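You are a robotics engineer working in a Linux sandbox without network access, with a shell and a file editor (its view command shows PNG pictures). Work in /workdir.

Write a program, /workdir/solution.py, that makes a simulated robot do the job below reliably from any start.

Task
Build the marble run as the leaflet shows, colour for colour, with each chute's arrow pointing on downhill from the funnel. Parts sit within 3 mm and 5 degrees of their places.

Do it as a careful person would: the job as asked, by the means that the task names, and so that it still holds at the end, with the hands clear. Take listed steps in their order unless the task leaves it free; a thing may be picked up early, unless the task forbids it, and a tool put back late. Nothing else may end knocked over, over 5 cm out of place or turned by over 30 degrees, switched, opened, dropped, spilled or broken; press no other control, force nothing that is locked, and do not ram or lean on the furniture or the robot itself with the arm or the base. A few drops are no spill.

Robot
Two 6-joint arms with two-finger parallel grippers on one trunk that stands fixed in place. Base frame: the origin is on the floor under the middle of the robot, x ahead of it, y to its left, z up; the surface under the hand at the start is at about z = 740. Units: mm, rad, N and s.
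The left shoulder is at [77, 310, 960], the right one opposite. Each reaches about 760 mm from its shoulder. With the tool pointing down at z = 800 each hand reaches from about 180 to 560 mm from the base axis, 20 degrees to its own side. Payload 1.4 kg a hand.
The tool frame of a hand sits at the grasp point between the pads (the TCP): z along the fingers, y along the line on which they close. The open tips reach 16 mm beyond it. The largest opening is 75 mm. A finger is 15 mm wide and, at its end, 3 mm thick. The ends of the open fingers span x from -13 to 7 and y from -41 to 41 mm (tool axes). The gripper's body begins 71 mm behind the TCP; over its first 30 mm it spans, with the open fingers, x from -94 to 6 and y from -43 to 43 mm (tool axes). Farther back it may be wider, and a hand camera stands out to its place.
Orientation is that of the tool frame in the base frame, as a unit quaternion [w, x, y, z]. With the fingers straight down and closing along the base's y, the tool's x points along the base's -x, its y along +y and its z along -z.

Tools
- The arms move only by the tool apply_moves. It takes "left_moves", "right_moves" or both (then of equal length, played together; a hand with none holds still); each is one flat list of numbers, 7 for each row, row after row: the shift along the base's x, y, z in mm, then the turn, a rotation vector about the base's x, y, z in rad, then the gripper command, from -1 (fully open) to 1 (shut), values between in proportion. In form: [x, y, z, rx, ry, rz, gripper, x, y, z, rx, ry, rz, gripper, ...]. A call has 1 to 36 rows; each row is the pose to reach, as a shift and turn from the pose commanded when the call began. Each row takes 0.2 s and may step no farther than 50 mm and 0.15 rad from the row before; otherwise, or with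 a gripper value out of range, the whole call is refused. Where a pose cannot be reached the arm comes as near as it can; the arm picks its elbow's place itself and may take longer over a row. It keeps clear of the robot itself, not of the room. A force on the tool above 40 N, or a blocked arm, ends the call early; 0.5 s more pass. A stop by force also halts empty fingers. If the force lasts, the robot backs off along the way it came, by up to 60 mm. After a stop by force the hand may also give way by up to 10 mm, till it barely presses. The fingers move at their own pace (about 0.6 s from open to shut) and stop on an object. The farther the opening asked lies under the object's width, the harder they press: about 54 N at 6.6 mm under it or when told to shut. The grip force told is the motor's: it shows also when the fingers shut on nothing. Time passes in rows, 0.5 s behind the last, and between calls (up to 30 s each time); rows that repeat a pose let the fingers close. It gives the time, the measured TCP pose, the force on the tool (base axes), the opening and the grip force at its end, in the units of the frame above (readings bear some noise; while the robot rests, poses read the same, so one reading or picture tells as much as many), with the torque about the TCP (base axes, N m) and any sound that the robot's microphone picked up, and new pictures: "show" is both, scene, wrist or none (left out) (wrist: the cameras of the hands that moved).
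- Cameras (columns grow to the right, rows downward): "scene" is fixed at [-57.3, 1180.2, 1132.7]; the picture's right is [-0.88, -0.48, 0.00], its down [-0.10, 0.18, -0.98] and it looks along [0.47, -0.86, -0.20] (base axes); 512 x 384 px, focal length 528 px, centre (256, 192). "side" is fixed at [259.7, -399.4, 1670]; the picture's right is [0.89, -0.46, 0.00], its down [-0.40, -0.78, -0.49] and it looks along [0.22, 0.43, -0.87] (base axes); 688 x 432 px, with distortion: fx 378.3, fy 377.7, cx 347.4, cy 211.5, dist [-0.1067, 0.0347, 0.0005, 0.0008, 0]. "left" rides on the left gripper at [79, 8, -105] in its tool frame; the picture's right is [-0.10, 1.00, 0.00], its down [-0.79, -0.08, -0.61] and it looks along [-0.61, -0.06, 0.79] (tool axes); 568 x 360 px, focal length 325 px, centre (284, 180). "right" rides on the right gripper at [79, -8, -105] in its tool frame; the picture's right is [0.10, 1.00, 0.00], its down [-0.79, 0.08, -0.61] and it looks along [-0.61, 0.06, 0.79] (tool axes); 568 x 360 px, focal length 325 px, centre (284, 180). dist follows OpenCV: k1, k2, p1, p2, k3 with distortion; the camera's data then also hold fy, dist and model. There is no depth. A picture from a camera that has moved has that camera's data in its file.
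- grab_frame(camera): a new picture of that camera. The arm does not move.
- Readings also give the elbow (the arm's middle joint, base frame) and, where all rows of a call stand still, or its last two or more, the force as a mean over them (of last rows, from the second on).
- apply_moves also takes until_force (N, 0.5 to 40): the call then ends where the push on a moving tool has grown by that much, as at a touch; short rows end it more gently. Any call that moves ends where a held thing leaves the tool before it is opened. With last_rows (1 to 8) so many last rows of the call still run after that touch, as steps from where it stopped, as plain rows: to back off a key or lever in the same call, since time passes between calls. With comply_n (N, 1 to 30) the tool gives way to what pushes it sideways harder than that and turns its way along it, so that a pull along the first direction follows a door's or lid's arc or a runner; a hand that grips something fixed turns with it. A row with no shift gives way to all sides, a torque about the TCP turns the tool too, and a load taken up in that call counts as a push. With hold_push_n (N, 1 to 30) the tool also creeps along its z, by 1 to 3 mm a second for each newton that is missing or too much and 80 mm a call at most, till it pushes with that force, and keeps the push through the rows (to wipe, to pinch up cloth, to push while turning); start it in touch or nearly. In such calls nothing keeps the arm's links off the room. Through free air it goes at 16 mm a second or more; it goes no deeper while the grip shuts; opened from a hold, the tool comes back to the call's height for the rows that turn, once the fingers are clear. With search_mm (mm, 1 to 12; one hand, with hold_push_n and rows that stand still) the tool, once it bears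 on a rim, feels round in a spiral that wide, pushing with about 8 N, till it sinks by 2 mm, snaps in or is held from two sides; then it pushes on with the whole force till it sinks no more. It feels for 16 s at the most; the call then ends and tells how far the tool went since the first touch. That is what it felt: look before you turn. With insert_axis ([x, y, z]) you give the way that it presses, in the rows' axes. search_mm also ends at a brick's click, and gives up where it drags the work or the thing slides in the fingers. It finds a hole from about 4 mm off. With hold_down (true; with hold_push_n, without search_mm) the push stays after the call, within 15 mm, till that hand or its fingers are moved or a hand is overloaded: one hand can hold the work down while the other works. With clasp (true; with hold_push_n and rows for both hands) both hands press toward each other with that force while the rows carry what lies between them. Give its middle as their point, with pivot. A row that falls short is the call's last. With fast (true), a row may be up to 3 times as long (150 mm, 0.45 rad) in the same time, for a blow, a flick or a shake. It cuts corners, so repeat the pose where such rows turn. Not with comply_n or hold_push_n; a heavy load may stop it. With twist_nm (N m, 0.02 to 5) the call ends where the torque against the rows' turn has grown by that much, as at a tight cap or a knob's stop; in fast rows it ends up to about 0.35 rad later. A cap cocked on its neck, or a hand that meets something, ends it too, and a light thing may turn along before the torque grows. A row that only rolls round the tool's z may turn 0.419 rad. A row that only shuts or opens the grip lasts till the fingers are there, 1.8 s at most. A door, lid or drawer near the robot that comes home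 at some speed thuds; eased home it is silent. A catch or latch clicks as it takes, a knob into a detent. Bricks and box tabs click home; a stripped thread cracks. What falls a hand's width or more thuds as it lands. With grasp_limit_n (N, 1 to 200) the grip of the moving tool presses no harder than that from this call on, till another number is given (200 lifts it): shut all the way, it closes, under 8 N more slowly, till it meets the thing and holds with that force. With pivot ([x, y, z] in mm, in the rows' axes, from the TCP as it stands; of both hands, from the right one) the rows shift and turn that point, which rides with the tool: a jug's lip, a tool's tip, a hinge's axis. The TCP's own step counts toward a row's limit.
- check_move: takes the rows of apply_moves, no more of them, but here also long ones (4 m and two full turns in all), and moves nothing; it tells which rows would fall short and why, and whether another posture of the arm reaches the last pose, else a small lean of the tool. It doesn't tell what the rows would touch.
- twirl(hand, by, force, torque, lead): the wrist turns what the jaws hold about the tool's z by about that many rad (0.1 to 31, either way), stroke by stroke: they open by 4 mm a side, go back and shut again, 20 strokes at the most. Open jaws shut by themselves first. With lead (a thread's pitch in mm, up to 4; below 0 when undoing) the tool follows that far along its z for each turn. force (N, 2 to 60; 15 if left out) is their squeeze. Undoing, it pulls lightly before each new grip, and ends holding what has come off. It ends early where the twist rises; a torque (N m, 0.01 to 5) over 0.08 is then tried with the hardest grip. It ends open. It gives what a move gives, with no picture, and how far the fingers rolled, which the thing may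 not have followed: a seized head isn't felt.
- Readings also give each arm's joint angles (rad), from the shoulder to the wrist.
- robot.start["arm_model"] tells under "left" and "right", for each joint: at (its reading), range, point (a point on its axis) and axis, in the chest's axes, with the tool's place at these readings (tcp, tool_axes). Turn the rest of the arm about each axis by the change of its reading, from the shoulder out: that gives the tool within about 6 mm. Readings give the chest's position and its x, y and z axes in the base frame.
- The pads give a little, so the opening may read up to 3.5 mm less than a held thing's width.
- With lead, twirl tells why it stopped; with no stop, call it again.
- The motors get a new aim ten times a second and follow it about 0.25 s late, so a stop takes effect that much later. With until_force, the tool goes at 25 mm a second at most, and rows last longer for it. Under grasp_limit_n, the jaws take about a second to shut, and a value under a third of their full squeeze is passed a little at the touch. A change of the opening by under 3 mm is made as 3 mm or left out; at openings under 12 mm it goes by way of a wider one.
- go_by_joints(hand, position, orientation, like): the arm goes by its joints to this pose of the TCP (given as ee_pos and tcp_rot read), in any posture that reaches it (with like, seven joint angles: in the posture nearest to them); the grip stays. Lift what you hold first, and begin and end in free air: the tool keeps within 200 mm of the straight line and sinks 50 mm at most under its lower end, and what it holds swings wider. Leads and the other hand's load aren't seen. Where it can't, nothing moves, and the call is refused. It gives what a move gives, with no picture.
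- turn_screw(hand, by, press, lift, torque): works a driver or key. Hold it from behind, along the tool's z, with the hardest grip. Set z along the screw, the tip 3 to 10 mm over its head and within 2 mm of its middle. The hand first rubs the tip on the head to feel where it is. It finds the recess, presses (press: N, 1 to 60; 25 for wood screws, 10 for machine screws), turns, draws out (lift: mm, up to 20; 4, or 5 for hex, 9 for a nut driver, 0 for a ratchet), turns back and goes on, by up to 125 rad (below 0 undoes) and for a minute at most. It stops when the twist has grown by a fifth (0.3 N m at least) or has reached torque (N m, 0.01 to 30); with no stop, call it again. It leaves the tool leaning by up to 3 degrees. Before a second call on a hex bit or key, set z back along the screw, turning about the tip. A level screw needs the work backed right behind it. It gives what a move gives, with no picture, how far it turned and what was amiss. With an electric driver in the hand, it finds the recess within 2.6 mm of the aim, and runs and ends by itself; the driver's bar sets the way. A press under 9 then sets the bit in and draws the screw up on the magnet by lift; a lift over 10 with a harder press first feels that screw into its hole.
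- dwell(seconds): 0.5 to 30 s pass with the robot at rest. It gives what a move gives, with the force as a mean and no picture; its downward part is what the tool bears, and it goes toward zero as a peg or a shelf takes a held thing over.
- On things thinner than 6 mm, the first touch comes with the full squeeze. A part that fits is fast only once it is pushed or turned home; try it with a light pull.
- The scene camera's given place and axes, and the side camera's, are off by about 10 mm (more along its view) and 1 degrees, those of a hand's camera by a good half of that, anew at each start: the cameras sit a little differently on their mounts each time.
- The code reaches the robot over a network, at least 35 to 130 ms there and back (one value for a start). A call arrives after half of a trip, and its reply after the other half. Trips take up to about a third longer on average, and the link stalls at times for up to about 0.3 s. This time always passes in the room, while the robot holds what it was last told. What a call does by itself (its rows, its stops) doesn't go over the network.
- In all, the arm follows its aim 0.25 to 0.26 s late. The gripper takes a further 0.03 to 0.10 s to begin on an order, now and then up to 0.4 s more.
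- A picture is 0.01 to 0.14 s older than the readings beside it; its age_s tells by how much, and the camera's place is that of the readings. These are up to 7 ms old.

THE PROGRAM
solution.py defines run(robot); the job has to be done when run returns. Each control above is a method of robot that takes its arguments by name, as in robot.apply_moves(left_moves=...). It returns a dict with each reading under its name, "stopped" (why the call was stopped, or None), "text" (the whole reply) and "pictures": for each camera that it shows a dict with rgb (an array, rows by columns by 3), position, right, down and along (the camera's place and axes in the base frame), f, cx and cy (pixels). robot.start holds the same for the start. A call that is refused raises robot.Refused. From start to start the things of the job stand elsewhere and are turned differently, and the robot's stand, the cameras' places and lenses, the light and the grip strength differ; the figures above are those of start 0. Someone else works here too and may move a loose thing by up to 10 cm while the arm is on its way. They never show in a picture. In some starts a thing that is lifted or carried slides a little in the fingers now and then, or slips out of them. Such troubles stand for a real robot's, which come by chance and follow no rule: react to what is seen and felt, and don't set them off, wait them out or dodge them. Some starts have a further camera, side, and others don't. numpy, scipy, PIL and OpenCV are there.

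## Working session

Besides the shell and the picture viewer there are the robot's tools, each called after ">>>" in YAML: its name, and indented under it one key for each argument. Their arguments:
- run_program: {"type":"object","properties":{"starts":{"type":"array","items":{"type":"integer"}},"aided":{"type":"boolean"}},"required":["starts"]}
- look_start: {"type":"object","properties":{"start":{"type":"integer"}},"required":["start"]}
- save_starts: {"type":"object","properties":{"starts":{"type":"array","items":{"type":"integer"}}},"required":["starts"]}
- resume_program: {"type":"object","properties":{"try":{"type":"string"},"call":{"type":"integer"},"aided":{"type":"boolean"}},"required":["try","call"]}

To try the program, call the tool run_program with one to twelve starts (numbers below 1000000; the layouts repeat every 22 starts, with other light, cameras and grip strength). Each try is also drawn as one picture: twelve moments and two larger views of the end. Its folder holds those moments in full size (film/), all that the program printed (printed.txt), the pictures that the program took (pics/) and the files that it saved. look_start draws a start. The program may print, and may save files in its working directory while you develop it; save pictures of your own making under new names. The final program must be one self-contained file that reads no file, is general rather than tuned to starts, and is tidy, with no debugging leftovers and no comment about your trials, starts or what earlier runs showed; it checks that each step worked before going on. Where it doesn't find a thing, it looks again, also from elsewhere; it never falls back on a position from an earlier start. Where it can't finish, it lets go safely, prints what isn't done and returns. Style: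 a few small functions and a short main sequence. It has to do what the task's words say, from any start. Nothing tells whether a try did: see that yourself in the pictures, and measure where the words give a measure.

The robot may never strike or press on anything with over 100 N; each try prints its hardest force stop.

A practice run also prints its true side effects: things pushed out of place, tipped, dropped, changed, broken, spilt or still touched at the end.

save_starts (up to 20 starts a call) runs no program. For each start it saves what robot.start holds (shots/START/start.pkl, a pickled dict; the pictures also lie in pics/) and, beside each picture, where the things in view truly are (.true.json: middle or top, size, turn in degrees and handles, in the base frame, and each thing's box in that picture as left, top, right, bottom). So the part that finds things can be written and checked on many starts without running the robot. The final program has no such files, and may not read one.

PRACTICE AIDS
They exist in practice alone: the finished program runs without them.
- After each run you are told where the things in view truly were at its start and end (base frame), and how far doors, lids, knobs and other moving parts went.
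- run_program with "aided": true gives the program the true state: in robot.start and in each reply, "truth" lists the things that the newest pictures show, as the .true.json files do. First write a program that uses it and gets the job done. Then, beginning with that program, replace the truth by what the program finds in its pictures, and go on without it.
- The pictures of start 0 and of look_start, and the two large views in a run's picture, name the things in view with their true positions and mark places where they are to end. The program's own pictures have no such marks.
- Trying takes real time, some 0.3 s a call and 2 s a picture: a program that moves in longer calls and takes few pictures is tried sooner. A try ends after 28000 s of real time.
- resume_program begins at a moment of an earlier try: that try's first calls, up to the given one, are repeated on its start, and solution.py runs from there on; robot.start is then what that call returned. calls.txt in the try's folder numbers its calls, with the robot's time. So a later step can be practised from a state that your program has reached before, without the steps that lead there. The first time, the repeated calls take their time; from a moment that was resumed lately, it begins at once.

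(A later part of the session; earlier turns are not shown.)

```bash
cd /workdir; ls; ls runs | tail -8; wc -l src/*.py dev/wrap.py; cat dev/mk.sh; cat src/a_geometry.py
```

```text
__pycache__
dev
pics
runs
shots
solution.py
src
src_v1
src_v2
start0
tmp
019_start39
019_start5
020_start0
020_start1
021_start1
021_start2
021_start3
021_start4
  308 src/a_geometry.py
  657 src/b_vision.py
  332 src/c_planning.py
  200 src/d_arm.py
  274 src/e_main.py
   98 dev/wrap.py
 1869 total
#!/bin/sh
cd /workdir && cat src/*.py dev/wrap.py > solution.py && python -m py_compile solution.py && (python -m pyflakes solution.py 2>/dev/null | head)
"""Builds the marble run of the leaflet with two arms and their hand cameras.

Units are mm and rad. A pose is a 4 x 4 matrix; most geometry also takes stacks of poses.
"""
from collections import Counter, namedtuple
from functools import lru_cache
from itertools import product

import cv2
import numpy as np
from scipy.linalg import block_diag
from scipy.optimize import least_squares
from scipy.spatial.transform import Rotation

TABLE = 740.0
SOCKETS = {"red": (-55, 55), "blue": (55, 55), "yellow": (55, -55), "green": (-55, -55)}
FIRST_FOOT, STOREY, SPIGOT = 20.0, 48.0, 10.0

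# A place of the leaflet: the part, the towers it stands in (a chute's arrow points from the
# first to the second) and its storey.
Place = namedtuple("Place", "colour kind towers storey")
LEAFLET = [
    [Place(colour, "column", (colour,), 0) for colour in ("red", "blue", "yellow", "green")],
    [Place("blue", "column", ("blue",), 1), Place("red", "column", ("red",), 1)],
    [Place("teal", "chute", ("yellow", "green"), 1)],
    [Place("red", "column", ("red",), 2)],
    [Place("purple", "chute", ("blue", "yellow"), 2)],
    [Place("orange", "chute", ("red", "blue"), 3)],
    [Place("pink", "turret", ("blue",), 4), Place("pink", "turret", ("green",), 2),
     Place("pink", "turret", ("yellow",), 3), Place("yellow", "funnel", ("red",), 4)],
]
PLACES = [place for step in LEAFLET for place in step]


# ---------------------------------------------------------------- poses

X, Y, Z = 0, 1, 2


def shift(offset):
    offset = np.asarray(offset, float)
    pose = np.tile(np.eye(4), offset.shape[:-1] + (1, 1))
    pose[..., :3, 3] = offset
    return pose


def turn(axis, angle):
    pose = np.tile(np.eye(4), np.shape(angle) + (1, 1))
    i, j = (axis + 1) % 3, (axis + 2) % 3
    pose[..., i, i] = pose[..., j, j] = np.cos(angle)
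    pose[..., j, i], pose[..., i, j] = np.sin(angle), -np.sin(angle)
    return pose


def twist(motion):
    """The pose for a shift and a rotation vector."""
    pose = shift(motion[:3])
    pose[:3, :3] = Rotation.from_rotvec(motion[3:6]).as_matrix()
    return pose


def difference(goal, pose):
    """The shift and the rotation vector from pose to goal, in the outer frame's axes."""
    turned = Rotation.from_matrix(goal[:3, :3] @ pose[:3, :3].T)
    return np.r_[goal[:3, 3] - pose[:3, 3], turned.as_rotvec()]


def near(pose, other, distance, angle):
    change = difference(pose, other)
    return norm(change[:3]) < distance and norm(change[3:]) < angle


def moved(pose, points):
    return np.asarray(points) @ np.swapaxes(pose[..., :3, :3], -1, -2) + pose[..., None, :3, 3]


def raised(pose, height):
    return shift((0, 0, height)) @ pose


def aim(heading, pitch):
    """The tool pointing down, then leaning forward by pitch, its jaws closing level."""
    return turn(Z, heading) @ turn(Y, np.pi - pitch)


def unit(vector):
    return vector / norm(vector)


inverse, norm = np.linalg.inv, np.linalg.norm


# ---------------------------------------------------------------- the arm

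SIDES = {"left": 1, "right": -1}
LINKS = [((0, 0, 0), Z), ((20, 0, 0), Y), ((0, 0, 264), Y), ((245, 0, 60), Y),
         ((0, 0, -74.3), X), ((0, 0, 0), Z)]
FLANGE = turn(Y, np.pi) @ shift((44, 0, 166))
UPPER_ARM, FOREARM, ELBOW_BEND, LEAST_BEND = 264.0, np.hypot(245, 60), np.arctan2(245, 60), 0.12
LIMITS = np.array([[-2.4, -1.5, LEAST_BEND - ELBOW_BEND, -3.08, -1.5, -2.03],
                   [2.4, 2.0, 1.45, -0.05, 1.5, 2.03]])


def shoulder(side):
    return np.array([60.0, 300.0 * SIDES[side], 960.0])


def joint_frames(side, q):
    """The poses of the six joints and of the tool."""
    frames = [shift(shoulder(side))]
    for i, (offset, axis) in enumerate(LINKS):
        frames.append(frames[-1] @ shift(offset) @ turn(axis, q[..., i]))
    return frames[1:] + [frames[-1] @ FLANGE]


def tool_pose(side, q):
    return joint_frames(side, q)[-1]


def jacobian(side, q, point):
    """How a point riding with the tool shifts and turns with each joint."""
    frames = joint_frames(side, q)
    axes = np.array([frame[:3, axis] for frame, (_, axis) in zip(frames, LINKS)])
    levers = point - np.array([frame[:3, 3] for frame in frames[:6]])
    return np.vstack([np.cross(axes, levers).T, axes.T])


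def solve_joints(side, pose, least_bend=LEAST_BEND):
    """The joint angles for a pose, with the elbow all but straight where it is out of reach."""
    wrist = pose @ inverse(FLANGE)
    x, y, z = np.moveaxis(wrist[..., :3, 3] - shoulder(side), -1, 0)
    heading = np.arctan2(y, x)
    m = turn(Z, -heading) @ wrist
    lean = np.arctan2(m[..., 0, 2], m[..., 2, 2])
    out, up = np.hypot(x, y) - 20 + 74.3 * np.sin(lean), z + 74.3 * np.cos(lean)
    cosine = (out ** 2 + up ** 2 - UPPER_ARM ** 2 - FOREARM ** 2) / (2 * UPPER_ARM * FOREARM)
    bend = np.maximum(np.arccos(np.clip(cosine, -1, 1)), least_bend)
    lift = np.arctan2(out, up) - np.arctan2(FOREARM * np.sin(bend),
                                            UPPER_ARM + FOREARM * np.cos(bend))
    elbow = bend - ELBOW_BEND
    return np.stack([heading, lift, elbow, lean - lift - elbow,
                     -np.arcsin(np.clip(m[..., 1, 2], -1, 1)),
                     np.arctan2(m[..., 1, 0], m[..., 1, 1])], -1)


def bend_of(q):
    return q[..., 2] + ELBOW_BEND


def leeway(q):
    """How far the joints are from the nearest of their limits."""
    return np.minimum(q - LIMITS[0], LIMITS[1] - q).min(-1)


# The outline of a finger in the tool frame, with y counted from its pad.
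FINGER = np.array([[-48.3, 1.8, -33.6], [-6.4, -0.3, 13.7], [4.7, 0.2, 15.4], [5.5, 2.4, 15.2],
                   [5.7, 7.3, -12.3], [5.8, 23.7, -51.8]])


def nominal_mount(side):
    """The hand camera in the tool frame: x right, y down, z along its view."""
    s = SIDES[side]
    axes = [[-0.1 * s, 0.995, 0], [-0.787, -0.08 * s, -0.611], [-0.608, -0.0615 * s, 0.791]]
    pose = shift((79, 7.8 * s, -104.7))
    pose[:3, :3] = Rotation.from_matrix(np.transpose(axes)).as_matrix()
    return pose


def both_fingers(points, gap):
    points = points + (0, gap / 2, 0)
    return np.vstack([points, points * (1, -1, 1)])


def along(corners, counts):
    """Points spread over the sides of a chain of corners."""
    corners = np.asarray(corners, float)
    return np.vstack([a + (np.arange(n)[:, None] + 0.5) / max(n, 1) * (b - a)
                      for a, b, n in zip(corners, corners[1:], counts)])


def grid(*ranges):
    return np.stack(np.meshgrid(*ranges, indexing="ij"), -1).reshape(-1, len(ranges)).astype(float)


def hand_points(mount, gap):
    """Points on the outside of the fingers, gripper, camera and wrist, in the tool frame."""
    finger = np.vstack([FINGER[1:], along(FINGER, (5, 0, 0, 2, 3)),
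                        [(-6, 2.5, 13), (-18, 5, -3), (-30, 9, -18), (-48, 12, -34),
                         (-66, 14, -56), (-28, 20, -52)]])
    body = grid((-94, -69, -44, -19, 6), (-43, -22, 0, 22, 43), (-66,))
    sides = grid((-94, -44, 6), (-45, 0, 45), (-101, -140))
    wrist = grid((-125, -85, -5), (-38, 0, 38), (-150, -200))
    camera = moved(mount, grid((-13, 0, 13), (-13, 13), (-27, -14, -1)))
    stalk = along([(6, 0, -116), camera.mean(0)], (4,)) + (0, 0, 4)
    return np.vstack([both_fingers(finger, gap), body, sides, wrist, camera, stalk])


def forearm_points(side, q):
    """Points on the lower side of the forearm and of the wrist's motors."""
    frames = joint_frames(side, q)
    return np.concatenate([moved(frames[2], grid((80, 130, 180, 230, 280), (-35, 0, 35), (22,))),
                           moved(frames[3], grid((-40, 40), (-40, 0, 40), (-40, -100)))], -2)


# ---------------------------------------------------------------- the parts

RING = np.linspace(0, 2 * np.pi, 48, endpoint=False)
TUBE, PLUG = 17.6, 14.3


def lathe(profile, x=0, y=0):
    return np.vstack([np.c_[x + r * np.cos(RING), y + r * np.sin(RING), np.full(len(RING), z)]
                      for r, z in profile])


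def stem(top, x=0):
    return [lathe([(PLUG, 0), (PLUG, SPIGOT)], x), lathe([(TUBE, SPIGOT), (TUBE, top)], x)]


def trough(start, end):
    return np.array([(x, y, z - 0.131 * x) for x in (start, end) for y in (-12.5, 12.5)
                     for z in (19.2, 32.8)])


# The convex pieces of each kind of part; z runs up from its foot, a chute's arrow along x.
SHAPES = {
    "column": stem(58),
    "turret": stem(22) + [lathe([(21.9, 22), (21.9, 30.3), (2.1, 55.8)])],
    "funnel": stem(34) + [lathe([(TUBE, 34), (39.5, 50), (39.5, 57.6)])],
    "chute": stem(58, -55) + stem(58, 55) + [trough(-42, 0), trough(0, 42)],
}
PLATE = moved(turn(Z, np.arange(4) * np.pi / 2), np.vstack(
    [lathe([(18, 0), (18, 14.5)], 76.3, 76.3)[np.tile(RING < 1.6, 2)],
     grid((94.3,), np.linspace(-70, 70, 15), (0, 14.5))])).reshape(-1, 3)
FEET = {kind: np.array([(-55.0, 0, 0), (55.0, 0, 0)] if kind == "chute" else [(0.0, 0, 0)])
        for kind in SHAPES}

# Each kind as short upright drums (x, y, z, radius, half height), for keeping clear of it.
DRUMS = {
    "column": [(0, 0, z, TUBE, 7) for z in (7, 22, 37, 51)],
    "turret": [(0, 0, 9, TUBE, 9), (0, 0, 26, 22, 5), (0, 0, 36, 17, 5), (0, 0, 48, 9, 8)],
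    "funnel": [(0, 0, 9, TUBE, 9), (0, 0, 27, TUBE, 9), (0, 0, 41, 30, 5), (0, 0, 52, 39.5, 6)],
    "chute": [(x, 0, z, TUBE, 7) for x in (-55, 55) for z in (7, 22, 37, 51)]
             + [(x, 0, 26 - 0.131 * x, 13.5, 7) for x in range(-33, 34, 11)],
    "base": [(x, y, 7, 26, 7.5) for x, y in grid(*[np.linspace(-72, 72, 6)] * 2)]
            + [(x, y, 15, TUBE, 15) for x, y in SOCKETS.values()],
}


def seat(place):
    """The pose of a place in the frame of the base."""
    first, last = np.array(SOCKETS[place.towers[0]]), np.array(SOCKETS[place.towers[-1]])
    x, y = last - first
    return shift((*(first + last) / 2, FIRST_FOOT + STOREY * place.storey)) @ turn(Z, np.arctan2(y, x))


def coloured_pieces(colour, kind):
    if kind != "base":
        return [(colour, piece) for piece in SHAPES[kind]]
    sockets = [(name, lathe(profile, *at)) for name, at in SOCKETS.items()
               for profile in ([(22.3, 3.4), (TUBE, 7.5)], [(TUBE, 7.5), (TUBE, 29.8)])]
    return [("pale", PLATE)] + sockets


def turned_like(kind, pose, model):
    """Of the poses in which a part looks and fits the same, the one turned most like the model."""
    m = pose[:3, :3].T @ model[:3, :3]
    return pose if kind == "chute" else pose @ turn(Z, np.arctan2(m[1, 0] - m[0, 1], m[0, 0] + m[1, 1]))


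def on_table(kind, pose):
    """The pose shifted up or down till the part touches the table."""
    points = PLATE if kind == "base" else np.vstack(SHAPES[kind])
    return raised(pose, TABLE - moved(pose, points)[:, Z].min())


class Thing:
    """A part or the base. Its pose is kept in the frame of what carries it: the table (None),
    the base or an arm."""

    def __init__(self, colour, kind, pose):
        self.colour, self.kind, self.local = colour, kind, pose
        self.pieces = coloured_pieces(colour, kind)
        self.carrier = self.place = self.held = self.hold = None
        self.rim = TABLE
        self.change, self.seen, self.arrow = np.zeros(6), 0, 0.0

    @property
    def pose(self):
        return self.local if self.carrier is None else self.carrier.pose @ self.local

    def visible_pieces(self):
        """The pieces, placed, without the spigots that are sunk below the rim they go into."""
        pieces = [(colour, moved(self.pose, piece)) for colour, piece in self.pieces]
        return [(colour, points) for colour, points in pieces if points[:, Z].mean() > self.rim]

    def motion(self):
        """The twist about the origin that each element of a correction gives the thing."""
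        axes, position = self.pose[:3, :3], self.pose[:3, 3]
        return np.block([[axes, np.cross(position, axes.T).T], [np.zeros((3, 3)), axes]])

    def correct(self, change):
        self.local = self.local @ twist(change)

    def __str__(self):
        return f"{self.colour} {self.kind}"
```

```bash
cd /workdir; cat src/b_vision.py | cut -c1-220
```

```text
# ---------------------------------------------------------------- pictures

# For each colour, rows of weights on a pixel's log(rgb + 0.05), rgb and 1: the best row wins.
COLOURS = {
    "red": [(7, -7.8, -11.3, 31.9, -55.3, 56.1, -33.2)],
    "orange": [(18.1, 10.4, -36.2, -33.7, -61.3, 133.1, -29.3),
               (-2.9, 10.1, -24.7, 39.8, -27.9, 27.1, -46.9)],
    "yellow": [(4.2, 28.2, -51.1, -51.7, -43.3, 157, -51.1),
               (-5.4, 34.8, -35.6, -34.3, 24.8, 30.1, -20.7)],
    "green": [(-11.1, 44.3, -32.3, -75.9, -0.5, 82.6, 4)],
    "teal": [(-19.7, 31.5, -11.5, -74.7, 0.2, 72.7, 7.9)],
    "blue": [(-12.7, 11.8, 3.3, -47.7, -71, 113.6, 13.5)],
    "purple": [(4.7, -4.3, -1.9, -38.1, -90.6, 134.8, 2.5)],
    "pink": [(7, -0.7, -10.2, 4.9, -106.4, 118.1, -8.5),
             (-10.5, 40.8, -38.4, 10.9, -149, 173.5, -22.7)],
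    "pale": [(0.4, 15.5, -14.7, -54.7, -32.7, 93.3, 9.9),
             (-1.1, 17.3, -19.9, -25, -48.8, 87, -9.1)],
    "table": [(3.6, 21.1, -25.4, -43.8, -55.7, 89.9, 4.9),
              (-0.7, 17.1, -19.8, -26.2, -48.2, 86.3, -8.4),
              (1.5, 13.3, -4.9, -12, -31.7, 2.2, 25.9),
              (0, 0, 0, 0, 0, 0, 0)],
}
SHADE = {name: i for i, name in enumerate(COLOURS)}
DARK = 0.13
FOCAL, NEAREST, CENTRE, SIZE = 324.8, 8.0, np.array([283.5, 179.5]), np.array([568, 360])

# A piece of a thing as drawn, points on its visible outline, and how well it shows in a picture.
Patch = namedtuple("Patch", "distance thing shade pixels points")
Outline = namedtuple("Outline", "points pixels normals shades")
Match = namedtuple("Match", "area share fill bare edges support")


def to_pixels(points):
    return CENTRE + FOCAL * points[..., :2] / np.maximum(points[..., 2:], 1)


def sample(image, pixels, outside=None):
    border = cv2.BORDER_REPLICATE if outside is None else cv2.BORDER_CONSTANT
    return cv2.remap(image, pixels.astype(np.float32), None, cv2.INTER_LINEAR,
                     borderMode=border, borderValue=outside or 0)


def across(image, pixels, normals, steps):
    return sample(image, pixels[:, None] + steps[:, None] * normals[:, None])


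def classify(rgb):
    """For each colour, a map of how likely the pixels are to have it."""
    soft = cv2.GaussianBlur(rgb, (0, 0), 0.7).reshape(-1, 3).T
    features = np.vstack([np.log(soft + 0.05), soft, np.ones_like(soft[:1])])
    scores = [np.float32(rows) @ features for rows in COLOURS.values()]
    highest = np.vstack(scores).max(0)
    odds = np.array([np.exp(np.maximum(score - highest, -30)).sum(0) for score in scores])
    return (odds / odds.sum(0)).reshape(-1, *rgb.shape[:2])


def finger_edges(mount, gap):
    """Points on the fingers' outlines, and their normals in the picture."""
    counts = (24, 3, 2, 10, 18) if gap > 20 else (0, 0, 2, 10, 18)
    points = along(FINGER, counts)
    ahead = points + 0.01 * np.repeat(np.diff(FINGER, axis=0), counts, 0)
    points, ahead = both_fingers(points, gap), both_fingers(ahead, gap)
    tangents = to_pixels(moved(inverse(mount), ahead)) - to_pixels(moved(inverse(mount), points))
    return points, tangents[:, ::-1] * (1, -1) / norm(tangents, axis=1)[:, None]


def contrast(slopes, pixels, normals):
    return norm(sum(sample(slopes[i], pixels) * normals[..., i, None] for i in (X, Y)), axis=-1)


def find_mount(side, shots):
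    """Where the hand camera really sits, from the fingers in pictures at several openings."""
    nominal, slopes = nominal_mount(side), []
    for gap, rgb in shots:
        soft = cv2.GaussianBlur(np.sqrt(rgb.astype(np.float32) / 255), (0, 0), 1.0)
        slopes.append((gap, (cv2.Sobel(soft, -1, 1, 0) / 8, cv2.Sobel(soft, -1, 0, 1) / 8)))

    def best_shift(depth):
        shifts, score = grid(np.arange(-14, 14.1, 0.7), np.arange(-14, 14.1, 0.7), (depth,)), 0
        for gap, slope in slopes:
            points, normals = finger_edges(nominal, gap)
            edge = contrast(slope, to_pixels(moved(inverse(nominal), points) - shifts[:, None]), normals)
            score = score + (edge / (edge + 0.02)).mean(1)
        return score.max(), tuple(shifts[score.argmax()])

    def misfit(change):
        errors = [((to_pixels(moved(inverse(nominal @ twist(change)), points)) - pixels) * normals).sum(1)
                  * weights for points, pixels, normals, weights in found]
        errors = 2 * np.concatenate(errors)
        return np.r_[np.sign(errors) * np.sqrt(np.log1p(errors ** 2)) / 2, change / np.repeat((6, 0.01), 3)]

    change = np.r_[max(best_shift(depth) for depth in range(-20, 21, 2))[1], 0, 0, 0]
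    for reach in (4, 2.5, 2.5):
        mount, steps, found = nominal @ twist(change), np.arange(-reach, reach + 0.1, 0.25), []
        for gap, slope in slopes:
            points, normals = finger_edges(mount, gap)
            pixels = to_pixels(moved(inverse(mount), points))
            edge = contrast(slope, pixels[:, None] + steps[:, None] * normals[:, None], normals[:, None])
            peak = edge.max(1)
            ridge = np.maximum(edge - 0.7 * peak[:, None], 1e-9)
            offsets = ridge @ steps / ridge.sum(1)
            found.append((points, pixels + offsets[:, None] * normals, normals, peak / (peak + 0.02)))
        change = least_squares(misfit, change, x_scale=np.repeat((1, 0.005), 3), max_nfev=15).x
    return nominal @ twist(change)


def finger_mask(mount, gap):
    mask = np.zeros(SIZE[::-1], np.uint8)
    fingers = both_fingers(np.vstack([FINGER, [(5.8, 23.7, -64), (-70, 2, -64)]]), gap)
    rail = np.array([(9, -70, -62), (9, 70, -62), (-60, 70, -66), (-60, -70, -66.0)])
    for corners in np.split(fingers, 2) + [rail]:
        cv2.fillPoly(mask, [np.rint(to_pixels(moved(inverse(mount), corners))).astype(np.int32)], 1)
    return cv2.dilate(mask, np.ones((7, 7), np.uint8)) > 0


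class View:
    """A picture of a hand camera, and the comparison of things with it."""

    def __init__(self, arm, rgb):
        self.arm, rgb = arm, rgb.astype(np.float32) / 255
        self.light, self.shades = rgb ** 2.2, classify(rgb)
        self.hidden = finger_mask(arm.mount, arm.gap)
        self.dark = np.float32((cv2.blur(rgb, (3, 3)).max(2) < DARK) & ~self.hidden)
        self.patches = self.labels = None

    @property
    def camera(self):
        return self.arm.pose @ self.arm.mount

    def draw(self, things):
        """Paints the things' pieces from back to front; labels tells the piece at each pixel."""
        to_camera, self.patches = inverse(self.camera), []
        for thing in things:
            for colour, points in thing.visible_pieces():
                seen = moved(to_camera, points)
                pixels = CENTRE + FOCAL * seen[:, :2] / np.maximum(seen[:, 2:], NEAREST)
                if seen[:, Z].max() > NEAREST and (pixels.max(0) > 0).all() and (pixels.min(0) < SIZE).all():
                    hull = cv2.convexHull(pixels.astype(np.float32), returnPoints=False)[:, 0]
                    distance = np.inf if colour == "pale" else norm(seen.mean(0))
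                    self.patches.append(Patch(distance, thing, SHADE[colour], pixels[hull], points[hull]))
        self.patches.sort(key=lambda patch: -patch.distance)
        self.labels = np.full(SIZE[::-1], -1, np.int16)
        for label, patch in enumerate(self.patches):
            cv2.fillConvexPoly(self.labels, np.rint(patch.pixels * 16).astype(np.int32), label, shift=4)
        self.painted = np.array([patch.shade for patch in self.patches] + [-1])

    def owned(self, things):
        return np.array([patch.thing in things for patch in self.patches] + [False])

    def outline(self, thing):
        """Where the drawn thing borders on something farther back of another colour."""
        rows = [np.zeros((0, 6))]
        for label in np.flatnonzero(self.owned([thing])):
            patch = self.patches[label]
            sides = np.roll(patch.pixels, -1, 0) - patch.pixels
            lengths = np.maximum(norm(sides, axis=1), 1e-6)
            ends = np.cumsum(lengths)
            steps = np.arange(0, ends[-1] - 1e-3, max(8 if patch.shade == SHADE["pale"] else 3, ends[-1] / 500))
            i = np.searchsorted(ends, steps, "right")
            back = ((ends[i] - steps) / lengths[i])[:, None]
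            points = patch.points[i] * back + np.roll(patch.points, -1, 0)[i] * (1 - back)
            rows.append(np.c_[points, sides[i, ::-1] * (1, -1) / lengths[i, None], np.full(len(i), label)])
        rows = np.vstack(rows)
        seen = moved(inverse(self.camera), rows[:, :3])
        pixels = to_pixels(seen)
        inside = ((pixels > 5) & (pixels < SIZE - 6)).all(1) & (seen[:, Z] > 5 * NEAREST)
        pixels, normals, label = pixels[inside], rows[inside, 3:5], rows[inside, 5].astype(int)
        inner, edge, outer = (tuple(np.rint(pixels + step * normals).astype(int).T[::-1]) for step in (-1.5, 0, 2.5))
        inner, outer, shades = self.labels[inner], self.labels[outer], self.painted[label]
        keep = (self.owned([thing])[inner] & (self.painted[inner] == shades) & (outer < label)
                & (self.painted[outer] != shades) & ~self.hidden[edge])
        outline = Outline(rows[inside, :3][keep], pixels[keep], normals[keep], shades[keep])
        if thing.kind in ("column", "chute"):
            for top in moved(thing.pose, FEET[thing.kind] + (0, 0, STOREY + SPIGOT)):
                self.leave_out_opening(outline, top, thing.pose[:3, Z])
        return outline

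    def leave_out_opening(self, outline, top, axis):
        """Moves the outline to the near rim of a tube whose opening is seen flat and dark."""
        offsets, sight = outline.points - top, unit(top - self.camera[:3, 3])
        rim = (offsets @ axis > -0.1) & (norm(offsets, axis=1) < TUBE + 1)
        if rim.any() and -0.3 < sight @ axis < 0:
            away = unit(sight - (sight @ axis) * axis)
            points = outline.points[rim] - 2 * np.outer(np.maximum(offsets[rim] @ away, 0), away)
            pixels = to_pixels(moved(inverse(self.camera), points))
            opening = across(self.dark, pixels, outline.pixels[rim] - pixels, np.linspace(0, 2, 9))
            if opening.mean() > 0.15:
                outline.points[rim], outline.pixels[rim] = points, pixels

    def edges(self, outline, reach):
        """How far outside each outline point its colour really ends, and whether it does."""
        if not len(outline.pixels):
            return np.zeros(0), np.zeros(0, bool)
        steps, width = np.arange(-reach - 3, reach + 3.1, 0.5), 6
        shade = np.zeros((len(outline.pixels), len(steps) + 1), np.float32)
        for index in np.unique(outline.shades):
            own = outline.shades == index
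            shade[own, 1:] = across(self.shades[index], outline.pixels[own], outline.normals[own], steps)
        sums, i = np.cumsum(shade, 1), np.arange(width, len(steps) - width)
        drops = (sums[:, i] - sums[:, i - width] - sums[:, i + width + 1] + sums[:, i + 1]) / width
        best = np.argmax(drops * (1 - 0.3 * (steps[i] / reach) ** 2), 1)
        rough, fine = steps[i][best], np.arange(-2.5, 2.6, 0.25)
        light = across(self.light, outline.pixels + rough[:, None] * outline.normals, outline.normals, fine)
        light = light - light[:, -2:].mean(1, keepdims=True)
        step = light[:, :2].mean(1, keepdims=True)
        share = np.clip((light * step).sum(2) / ((step * step).sum(2) + 1e-8), 0, 1)
        offsets = rough - 2.5 + 0.25 * (share.sum(1) - share[:, [0, -1]].mean(1))
        return offsets, drops[np.arange(len(best)), best] > 0.4

    def sensitivity(self, outline):
        """How far each outline point moves outward in the picture with a twist of its thing."""
        camera = self.camera
        seen = moved(inverse(camera), outline.points)
        slope = np.c_[outline.normals, -(outline.normals * seen[:, :2]).sum(1) / seen[:, Z]]
        slope = (slope * FOCAL / seen[:, 2:]) @ camera[:3, :3].T
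        return np.c_[slope, np.cross(outline.points, slope)]

    def biases(self, outline):
        """How far, in pixels, blur may shift a whole outline, and shade its top and its bottom."""
        camera = self.camera
        upward = outline.normals @ camera[Z, :2]
        scale = FOCAL / norm(outline.points - camera[:3, 3], axis=1)
        return np.c_[np.full(len(scale), SWELL), TOPB * scale * np.maximum(upward, 0),
                     BOTB * scale * np.maximum(-upward, 0)]

    def best_shift(self, things, radius):
        """The shift in pixels that brings the drawn things best onto their colours."""
        coloured = self.owned(things) & (self.painted != SHADE["pale"])
        pixels = np.argwhere(coloured[self.labels] & ~self.hidden)
        pixels = pixels[::len(pixels) // 500 + 1]
        shades = self.painted[self.labels[tuple(pixels.T)]]
        shifts = grid(*[np.arange(-radius, radius + 1, 3)] * 2)
        scores = -0.1 * (len(pixels) + 1) * (norm(shifts, axis=1) / radius) ** 2
        for index in np.unique(shades):
            image = np.where(self.hidden, np.float32(0.5), self.shades[index])
            scores += sample(image, pixels[shades == index, ::-1] + shifts[:, None], 0.5).sum(1)
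        return shifts[scores.argmax()]

    def match(self, thing):
        """How much of the drawn thing is visible, has its colour, is bare and has its edges."""
        visible = self.owned([thing])[self.labels] & ~self.hidden
        rows, columns = np.nonzero(visible & (self.dark < 1))
        own = self.shades[self.painted[self.labels[rows, columns]], rows, columns]
        bare = self.shades[SHADE["table"], rows, columns]
        if thing.kind != "base":
            bare = bare + self.shades[SHADE["pale"], rows, columns]
        outline = self.outline(thing)
        offsets, found = self.edges(outline, 4)
        found &= abs(offsets) < 1.2 + 0.5 * FOCAL / norm(outline.points - self.camera[:3, 3], axis=1)
        area, edges = len(rows), len(found)
        share = self.votes(np.float32(visible), thing.pose[None], core_points(thing.kind))[0]
        return Match(area, share, own.sum() / max(area, 1), bare.sum() / max(area, 1), edges,
                     found.sum() / max(edges, 1))

    def unexplained(self, colour):
        """A map with 1 where the colour shows but isn't drawn, 0 where it may be covered, else -1."""
        painted = self.painted[self.labels]
        drawn = cv2.dilate(np.uint8(painted == SHADE[colour]), np.ones((7, 7), np.uint8)) > 0
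        free = np.uint8((self.shades[SHADE[colour]] > 0.5) & ~drawn & ~self.hidden)
        free = cv2.morphologyEx(free, cv2.MORPH_OPEN, np.ones((3, 3), np.uint8)) > 0
        covered = self.hidden | drawn | ((painted >= 0) & (painted != SHADE["pale"]))
        return np.select([free, covered], [1, 0], -1).astype(np.float32)

    def votes(self, image, poses, points):
        """The mean of a map over the points, for each pose."""
        seen = moved((inverse(self.camera) @ poses).astype(np.float32), np.float32(points))
        return np.concatenate([sample(image, to_pixels(some), 0.0).mean(1)
                               for some in np.array_split(seen, len(seen) // 30000 + 1)])
< truncated lines 269-371 >
...):
        self.arms, self.things, self.base, self.pictures = arms, [], None, 0
        self.covariance = block_diag(*[arm.first_spread() for arm in arms])

    def span(self, member):
        members = self.arms + self.things
        start = sum(len(other.change) for other in members[:members.index(member)])
        return slice(start, start + len(member.change))

    def loosen(self, member, covariance):
        self.covariance[self.span(member), self.span(member)] += covariance

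    def put(self, thing, pose, covariance, carrier=None):
        """Starts the estimate of a thing afresh."""
        if thing not in self.things:
            self.things.append(thing)
            self.covariance = np.pad(self.covariance, (0, 6))
        thing.carrier, thing.change = carrier, np.zeros(6)
        thing.local = thing.held = pose if carrier is None else inverse(carrier.pose) @ pose
        self.covariance[self.span(thing)] = self.covariance[:, self.span(thing)] = 0
        self.loosen(thing, covariance)

    def take(self, part, arm, hold, grip):
        """The fingers have closed on a part and have pushed this point of it to their middle."""
        aside = moved(inverse(arm.pose) @ part.pose, [grip])[0, Y]
        part.place, part.hold, part.rim, part.seen = None, hold, TABLE, -1
        self.put(part, shift(-aside * arm.pose[:3, Y]) @ part.pose, ANYHOW, arm)

    def let_go(self, part, place):
        pose = part.pose if place is None else turned_like(part.kind, self.goal(place), part.pose)
        self.put(part, on_table(part.kind, pose) if place is None else pose, RELEASED)

    def goal(self, place):
        """Where a part is to sit: on its place, as far off it as what it stands in is."""
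        pose, offsets = self.base.pose @ seat(place), []
        for foot in moved(pose, FEET[place.kind]):
            below = [top - foot for thing in self.things if thing.place is not None
                     for top in moved(thing.pose, FEET[thing.kind] + (0, 0, STOREY))]
            offsets.append(next((offset for offset in below if norm(offset) < 5), np.zeros(3)))
        return shift(np.mean(offsets, 0)) @ pose

    def empty_places(self, colour, kind):
        return [place for place in PLACES if place[:2] == (colour, kind) and not self.seated(place)]

    def adopt(self, view):
        """Counts the parts that are seen to sit in a place as built in."""
        for part in self.loose():
            for place in self.empty_places(part.colour, part.kind):
                goal = turned_like(part.kind, self.goal(place), part.pose)
                if part.seen == self.pictures and near(part.pose, goal, 16, 0.3):
                    part.rim = goal[Z, 3] + SPIGOT
                    pose, match = self.refit(view, part, goal, RELEASED)
                    if match.support > view.match(part).support - 0.1 and in_place(pose, goal, part.kind):
                        self.put(part, pose, SEATED, self.base)
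                        part.place = place

    def forget(self, thing):
        for axis in (0, 1):
            self.covariance = np.delete(self.covariance, self.span(thing), axis)
        self.things.remove(thing)

    def parts(self, colour, kind):
        return [thing for thing in self.things if (thing.colour, thing.kind) == (colour, kind)]

    def loose(self):
        return [thing for thing in self.things if thing.carrier is None and thing is not self.base]

    def complete(self):
        return self.base is not None and len(self.things) > sum(STOCK.values())

    def seated(self, place):
        return next((thing for thing in self.things if thing.place == place), None)

    def update(self, view):
        """Brings all estimates in line with a new picture."""
        self.pictures += 1
        self.age(view.arm)
        posterior = self.track(view, 30 if view.arm.located else 72)
        if self.find_base(view):
            posterior = self.track(view, 12)
        if self.base is not None and view.arm.located and self.recheck(view) | self.discover(view):
            posterior = self.fit_all(view, ROUGH_TO_FINE[2:])
        self.covariance = posterior
        self.check_arrows(view)
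        self.adopt(view)

    def age(self, arm):
        """Allows for what may have changed since the last picture."""
        self.loosen(arm, arm.drift())
        for member in self.arms + self.things:
            member.change = 0 * member.change
        for thing in self.things:
            if thing.place is not None:
                self.put(thing, self.base.pose @ seat(thing.place), SEATED, self.base)
            elif thing.carrier is None:
                self.loosen(thing, spread(0.4, 0, 0, 0.004))
            else:
                self.put(thing, thing.carrier.pose @ thing.held, in_fingers(thing), thing.carrier)

    def fit_all(self, view, reaches, shifts=None):
        return fit(view, self.things, self.things, self.arms + self.things, self.covariance, reaches, shifts)

    def track(self, view, radius):
        view.draw(self.things)
        standing = [thing for thing in self.things if thing.carrier is not view.arm]
        offset = view.best_shift(standing, radius)
        self.fit_all(view, (8,), {thing: offset * (thing in standing) for thing in self.things})
        return self.fit_all(view, ((20,) if radius > 40 else ()) + ROUGH_TO_FINE)

    def refit(self, view, thing, pose, covariance):
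        """Fits one thing alone, from a guess. Returns its pose and match, and leaves it as it was."""
        before = thing.local, thing.change
        thing.local = pose if thing.carrier is None else inverse(thing.carrier.pose) @ pose
        thing.change = np.zeros(6)
        scene = self.things + [thing] * (thing not in self.things)
        fit(view, scene, [thing], [thing], covariance, ROUGH_TO_FINE)
        view.draw(scene)
        result = thing.pose, view.match(thing)
        thing.local, thing.change = before
        view.draw(self.things)
        return result

    def find_base(self, view):
        """Searches the whole table for the base, unless it is where it was thought to be."""
        if self.base is not None:
            view.draw(self.things)
            match = view.match(self.base)
            view.arm.located |= shows(match)
            if shows(match, 0.35) or (view.arm.located and (match.area < 4000 or match.edges < 40)):
                return False
        base, arm = self.base or Thing("white", "base", np.eye(4)), view.arm
        poses = (shift(grid(np.arange(400, 800, 12), np.arange(-300, 300, 12), (TABLE,)))[:, None]
                 @ turn(Z, np.radians(np.arange(0, 360, 10)))).reshape(-1, 4, 4)
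        maps = np.where(view.hidden, 0, 2 * view.shades - 1).astype(np.float32)
        marks = [(SHADE[name], lathe([(11, 20)], *at)[::12]) for name, at in SOCKETS.items()]
        marks.append((SHADE["pale"], grid((-80, 0, 80), (-80, 0, 80), (6,))))
        options, wrist = [], arm.first_spread()[3 + WRIST] / JOINT_ERROR[WRIST] ** 2
        for lean in (0,) if arm.located else (-0.1, -0.05, 0, 0.05, 0.1):
            arm.correct(lean * wrist)
            votes = sum(view.votes(maps[shade], poses, points) for shade, points in marks)
            arm.correct(-lean * wrist)
            options.append((votes.max(), lean, votes.argmax()))
        votes, lean, best = max(options)
        if votes < 2:
            return False
        arm.correct(lean * wrist)
        arm.change = arm.change + lean * wrist
        self.base, arm.located = base, True
        self.put(base, poses[best], RESTING)
        return True

    def recheck(self, view):
        """Follows the parts that aren't where they were thought to be, or gives them up."""
        view.draw(self.things)
        changed = False
        for thing, match in [(thing, view.match(thing)) for thing in self.things]:
            if thing.carrier is view.arm:
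                changed |= self.follow_load(view, thing, match)
            elif shows(match, 0.4 if match.fill > 0.85 else 0.5):
                thing.seen = self.pictures
            elif judged(match) and thing is not self.base:
                changed |= self.follow(view, thing, match)
        return changed

    def follow_load(self, view, part, match):
        """Takes the way a part sits in the fingers anew when it is first seen there or has slid."""
        pose, covariance = part.pose, 9 * in_fingers(part, 0.03)
        if match.support < 0.85 and pose[Z, 3] > part.rim - 5:
            fits = [self.refit(view, part, guess, covariance) for guess in slipped_poses(part)]
            gain, pose = max(((better.support - match.support - 0.4 * norm(difference(pose, part.pose)[3:]), pose)
                              for pose, better in fits if better.edges > 0.6 * match.edges),
                             key=lambda entry: entry[0], default=(0, pose))
            if gain > 0.1:
                self.put(part, pose, in_fingers(part), view.arm)
                return True
        if part.seen < 0:
            part.held = part.local
        part.seen = self.pictures
        return False

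    def follow(self, view, thing, match):
        standing = thing.carrier is None and thing.pose[Z, Z] > 0.99
        for covariance in [RESTING] * int(standing) + [ANYHOW] * int(match.share > 0.4 and match.edges > 40):
            pose, better = self.refit(view, thing, thing.pose, covariance)
            if shows(better, max(0.65, match.support + 0.3)) and better.edges > 0.6 * match.edges:
                if thing.place is not None and not in_place(pose, self.goal(thing.place), thing.kind):
                    thing.place, thing.carrier, thing.rim = None, None, TABLE
                self.put(thing, pose, covariance, thing.carrier)
                thing.seen = self.pictures
                return True
        gone = match.bare > 0.45 and match.fill < 0.3 and match.share > 0.15
        wrong = match.share > 0.6 and match.fill < 0.8 and match.support < 0.3
        if gone or (wrong and thing.carrier is None):
            self.forget(thing)
            return True
        return False

    def discover(self, view):
        """Looks for parts in the patches of colour that no known thing accounts for."""
        changed = False
        view.draw(self.things)
        for colour in sorted({colour for colour, _ in STOCK}):
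            image = view.unexplained(colour)
            _, blobs, stats, middles = cv2.connectedComponentsWithStats(np.uint8(image > 0))
            for blob in 1 + np.argsort(-stats[1:, cv2.CC_STAT_AREA])[:5]:
                spot, area = view.on_level(middles[blob], TABLE + 28), (image[blobs == blob] > 0).sum()
                if spot is None or norm(spot[:2]) > 900:
                    continue
                if area * (norm(spot - view.camera[:3, 3]) / FOCAL) ** 2 > 600 and area > 120:
                    changed |= self.identify(view, colour, image, spot)
                    view.draw(self.things)
                    image = view.unexplained(colour)
        return changed

    def identify(self, view, colour, image, spot):
        kinds = [kind for shade, kind in STOCK if shade == colour]
        missing = [kind for kind in kinds if len(self.parts(colour, kind)) < STOCK[colour, kind]]
        standing = ((kind, pose) for kind in kinds for pose in guesses(view, kind, np.eye(4), image, spot))
        built_in = ((kind, self.goal(place)) for kind in missing for place in self.empty_places(colour, kind)
                    if view.votes(image, self.goal(place)[None], core_points(kind))[0] > 0.3)
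        lying = ((kind, pose) for kind in missing for attitude in FALLEN[kind]
                 for pose in guesses(view, kind, attitude, image, spot))
        for choices, covariance in ((standing, RESTING), (built_in, ANYHOW / 25), (lying, ANYHOW / 9)):
            found = []
            for kind, guess in choices:
                thing = Thing(colour, kind, np.eye(4))
                pose, match = self.refit(view, thing, guess, covariance)
                if shows(match, 0.6 if kind in missing else 0.75) and match.edges > 20:
                    found.append((match.support ** 2 * match.fill * match.edges ** 0.5, thing, pose, match))
            if found:
                _, thing, pose, match = max(found, key=lambda entry: entry[0])
                clear = match.share > (0.85 if choices is lying else 0.65)
                return clear and self.admit(thing, pose, covariance, thing.kind in missing)
        return False

    def admit(self, thing, pose, covariance, missing):
        """Takes in a new part, in place of the one longest unseen if its stock is complete."""
        if not missing:
            stale = [other for other in self.parts(thing.colour, thing.kind)
                     if other in self.loose() and other.seen < self.pictures]
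            if not stale:
                return False
            self.forget(min(stale, key=lambda other: other.seen))
        self.put(thing, pose, covariance)
        thing.seen = self.pictures
        return True

    def check_arrows(self, view):
        """Gathers evidence on which way the troughs of the loose chutes slope."""
        chutes = [thing for thing in self.loose() if thing.kind == "chute" and thing.pose[Z, Z] > 0.9]
        for sign in (1, -1):
            view.draw(self.things)
            for chute in chutes:
                match = view.match(chute)
                chute.arrow += sign * match.support * match.edges
            for chute in chutes:
                chute.local = chute.local @ turn(Z, np.pi)
        for chute in chutes:
            if chute.arrow < 0:
                chute.arrow = -chute.arrow
                self.put(chute, chute.pose @ turn(Z, np.pi), RESTING)


@lru_cache(None)
def core_points(kind):
    return np.vstack([lathe([(0.8 * r, z)], x, y)[::8] for x, y, z, r, _ in DRUMS[kind]])


def guesses(view, kind, attitude, image, spot):
    """The likeliest poses near a spot for a part in this attitude, either way round."""
    symmetric = kind != "chute" and abs(attitude[Z, Z]) > 0.99
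    yaws = np.radians(np.arange(0, 1 if symmetric else 360, 10))
    centred = on_table(kind, attitude @ shift((0, 0, -29)))
    offsets = np.arange(-60, 61, 4 if symmetric else 6)
    poses = shift(grid(offsets + spot[X], offsets + spot[Y], (0,)))[:, None] @ turn(Z, yaws) @ centred
    votes = view.votes(image, poses.reshape(-1, 4, 4), core_points(kind)).reshape(poses.shape[:2])
    best, yaw = np.unravel_index(votes.argmax(), votes.shape)
    if votes.max() < 0.45:
        return []
    return [poses[best, yaw]] + ([] if symmetric else [poses[best, (yaw + 18) % 36]])


def in_place(pose, goal, kind):
    """Whether a part at this pose has gone all the way down into its place."""
    off = moved(inverse(goal) @ pose, FEET[kind]) - FEET[kind]
    return (-6 < off[:, Z].min() and off[:, Z].max() < 2.4 and norm(off[:, :2], axis=1).max() < 5
            and pose[Z, Z] > np.cos(0.06))
```

```bash
cd /workdir; sed -n 265,375p src/b_vision.py
```

```text
        """The mean of a map over the points, for each pose."""
        seen = moved((inverse(self.camera) @ poses).astype(np.float32), np.float32(points))
        return np.concatenate([sample(image, to_pixels(some), 0.0).mean(1)
                               for some in np.array_split(seen, len(seen) // 30000 + 1)])

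    def on_level(self, pixel, height):
        """Where the line of sight through a pixel meets a level plane, if it does."""
        camera = self.camera
        ray = camera[:3, :3] @ np.r_[(pixel - CENTRE) / FOCAL, 1]
        return camera[:3, 3] + ray * (height - camera[Z, 3]) / ray[Z] if ray[Z] < -0.08 else None


# ---------------------------------------------------------------- the world

STOCK = Counter(place[:2] for place in PLACES)
ROUGH_TO_FINE, SWELL = (14, 9, 5, 3, 2), 0.2
SWELL0, TOPB, BOTB, NW, HELD = 0.17, 0.5, 0.35, 3, 1.5

# The attitudes in which each kind can lie on the table when it isn't upright.
FALLEN = {
    "column": [turn(Y, np.pi / 2), turn(Y, np.pi)],
    "turret": [turn(Y, 1.24), turn(Y, np.pi / 2), turn(Y, 2.23)],
    "funnel": [turn(Y, 1.1), turn(Y, np.pi)],
    "chute": [turn(X, np.pi / 2), turn(X, -np.pi / 2), turn(X, np.pi)],
}


def spread(level, height, tilt, yaw):
    """The covariance of a thing's pose, in its own axes."""
    return np.diag(np.square([level, level, height, tilt, tilt, yaw]))


RESTING, SEATED = spread(20, 0.4, 0.004, 0.3), spread(0.6, 0.3, 0.004, 0.005)
RELEASED, ANYHOW = spread(0.8, 3, 0.03, 0.01), spread(15, 15, 0.3, 0.3)


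def in_fingers(thing, swing=0.0):
    """The covariance of a held part's pose: it may shift a little and turn about the pads."""
    axes, contact = thing.local[:3, :3].T, inverse(thing.local)[:3, 3]
    turns = {"funnel": (0.06, 0.03, 0.06), "chute": (0.04, 0.03, 0.04)}.get(thing.kind, (0.025, 0.008, 0.025))
    modes = [(*way, 0, 0, 0) for way in HELD * np.eye(3)]
    modes += [(*np.cross(contact, axis), *axis) for axis in (axes * np.add(turns, (0, swing, 0))).T]
    return np.transpose(modes) @ modes


def slipped_poses(thing):
    """Poses that a held part may have slid or turned into."""
    pose, hand = thing.pose, thing.carrier.pose
    poses = [hand @ turn(Y, swing) @ thing.local for swing in (0, -0.2, 0.2, -0.4, 0.4)]
    if thing.kind == "chute":
        tube = shift((np.copysign(55, inverse(thing.local)[X, 3]), 0, 0))
        poses += [pose @ tube @ turn(Z, yaw) @ inverse(tube) for yaw in (-0.15, 0.15)]
    return poses + [raised(pose, -8)]


def carriers(member):
    return [] if member is None else [member] + carriers(member.carrier)


def fit(view, scene, subjects, members, prior, reaches, shifts=None):
    """Moves the members (arms and things) so that the subjects' outlines meet their edges in the
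    picture: an iterated Kalman update. Returns the members' new covariance."""
    for reach in reaches:
        view.draw(scene)
        motions, terms = [member.motion() for member in members], []
        for thing in subjects:
            outline, chain = view.outline(thing), carriers(thing)
            if shifts:
                offsets = outline.normals @ shifts[thing]
                found = np.ones(len(offsets), bool)
            else:
                offsets, found = view.edges(outline, reach)
            if found.sum() > 4:
                link = np.hstack([motion * ((member in chain) - (member is view.arm))
                                  for member, motion in zip(members, motions)])
                terms.append((link, view.sensitivity(outline)[found], offsets[found] - SWELL0,
                              view.biases(outline)[found]))
        change = np.concatenate([member.change for member in members])
        step, noise = 0 * change, reach / 4
        for _ in range(3):
            information, pull = 0 * prior, 0 * change
            for link, rows, offsets, biases in terms:
                weights = 1 / (NW * (noise ** 2 + (offsets - rows @ (link @ step)) ** 2))[:, None]
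                share = np.linalg.solve(biases.T @ (weights * biases) + np.eye(3), biases.T @ (weights * rows))
                weighted = weights * (rows - biases @ share)
                information += link.T @ (weighted.T @ rows) @ link
                pull += link.T @ (weighted.T @ offsets)
            posterior = np.linalg.solve(np.eye(len(step)) + prior @ information, prior)
            step = posterior @ (pull + information @ change) - change
        for member, share in zip(members, np.split(step, np.cumsum([len(m.change) for m in members]))):
            member.correct(share)
            member.change = member.change + share
    return (posterior + posterior.T) / 2


def judged(match):
    return match.area > 150 and match.edges > 12


def shows(match, support=0.5):
    return judged(match) and match.fill > 0.6 and match.support > support


class World:
    """All that is known: the arms' errors and the things' poses, with their joint covariance."""

    def __init__(self, arms):
        self.arms, self.things, self.base, self.pictures = arms, [], None, 0
        self.covariance = block_diag(*[arm.first_spread() for arm in arms])

    def span(self, member):
```

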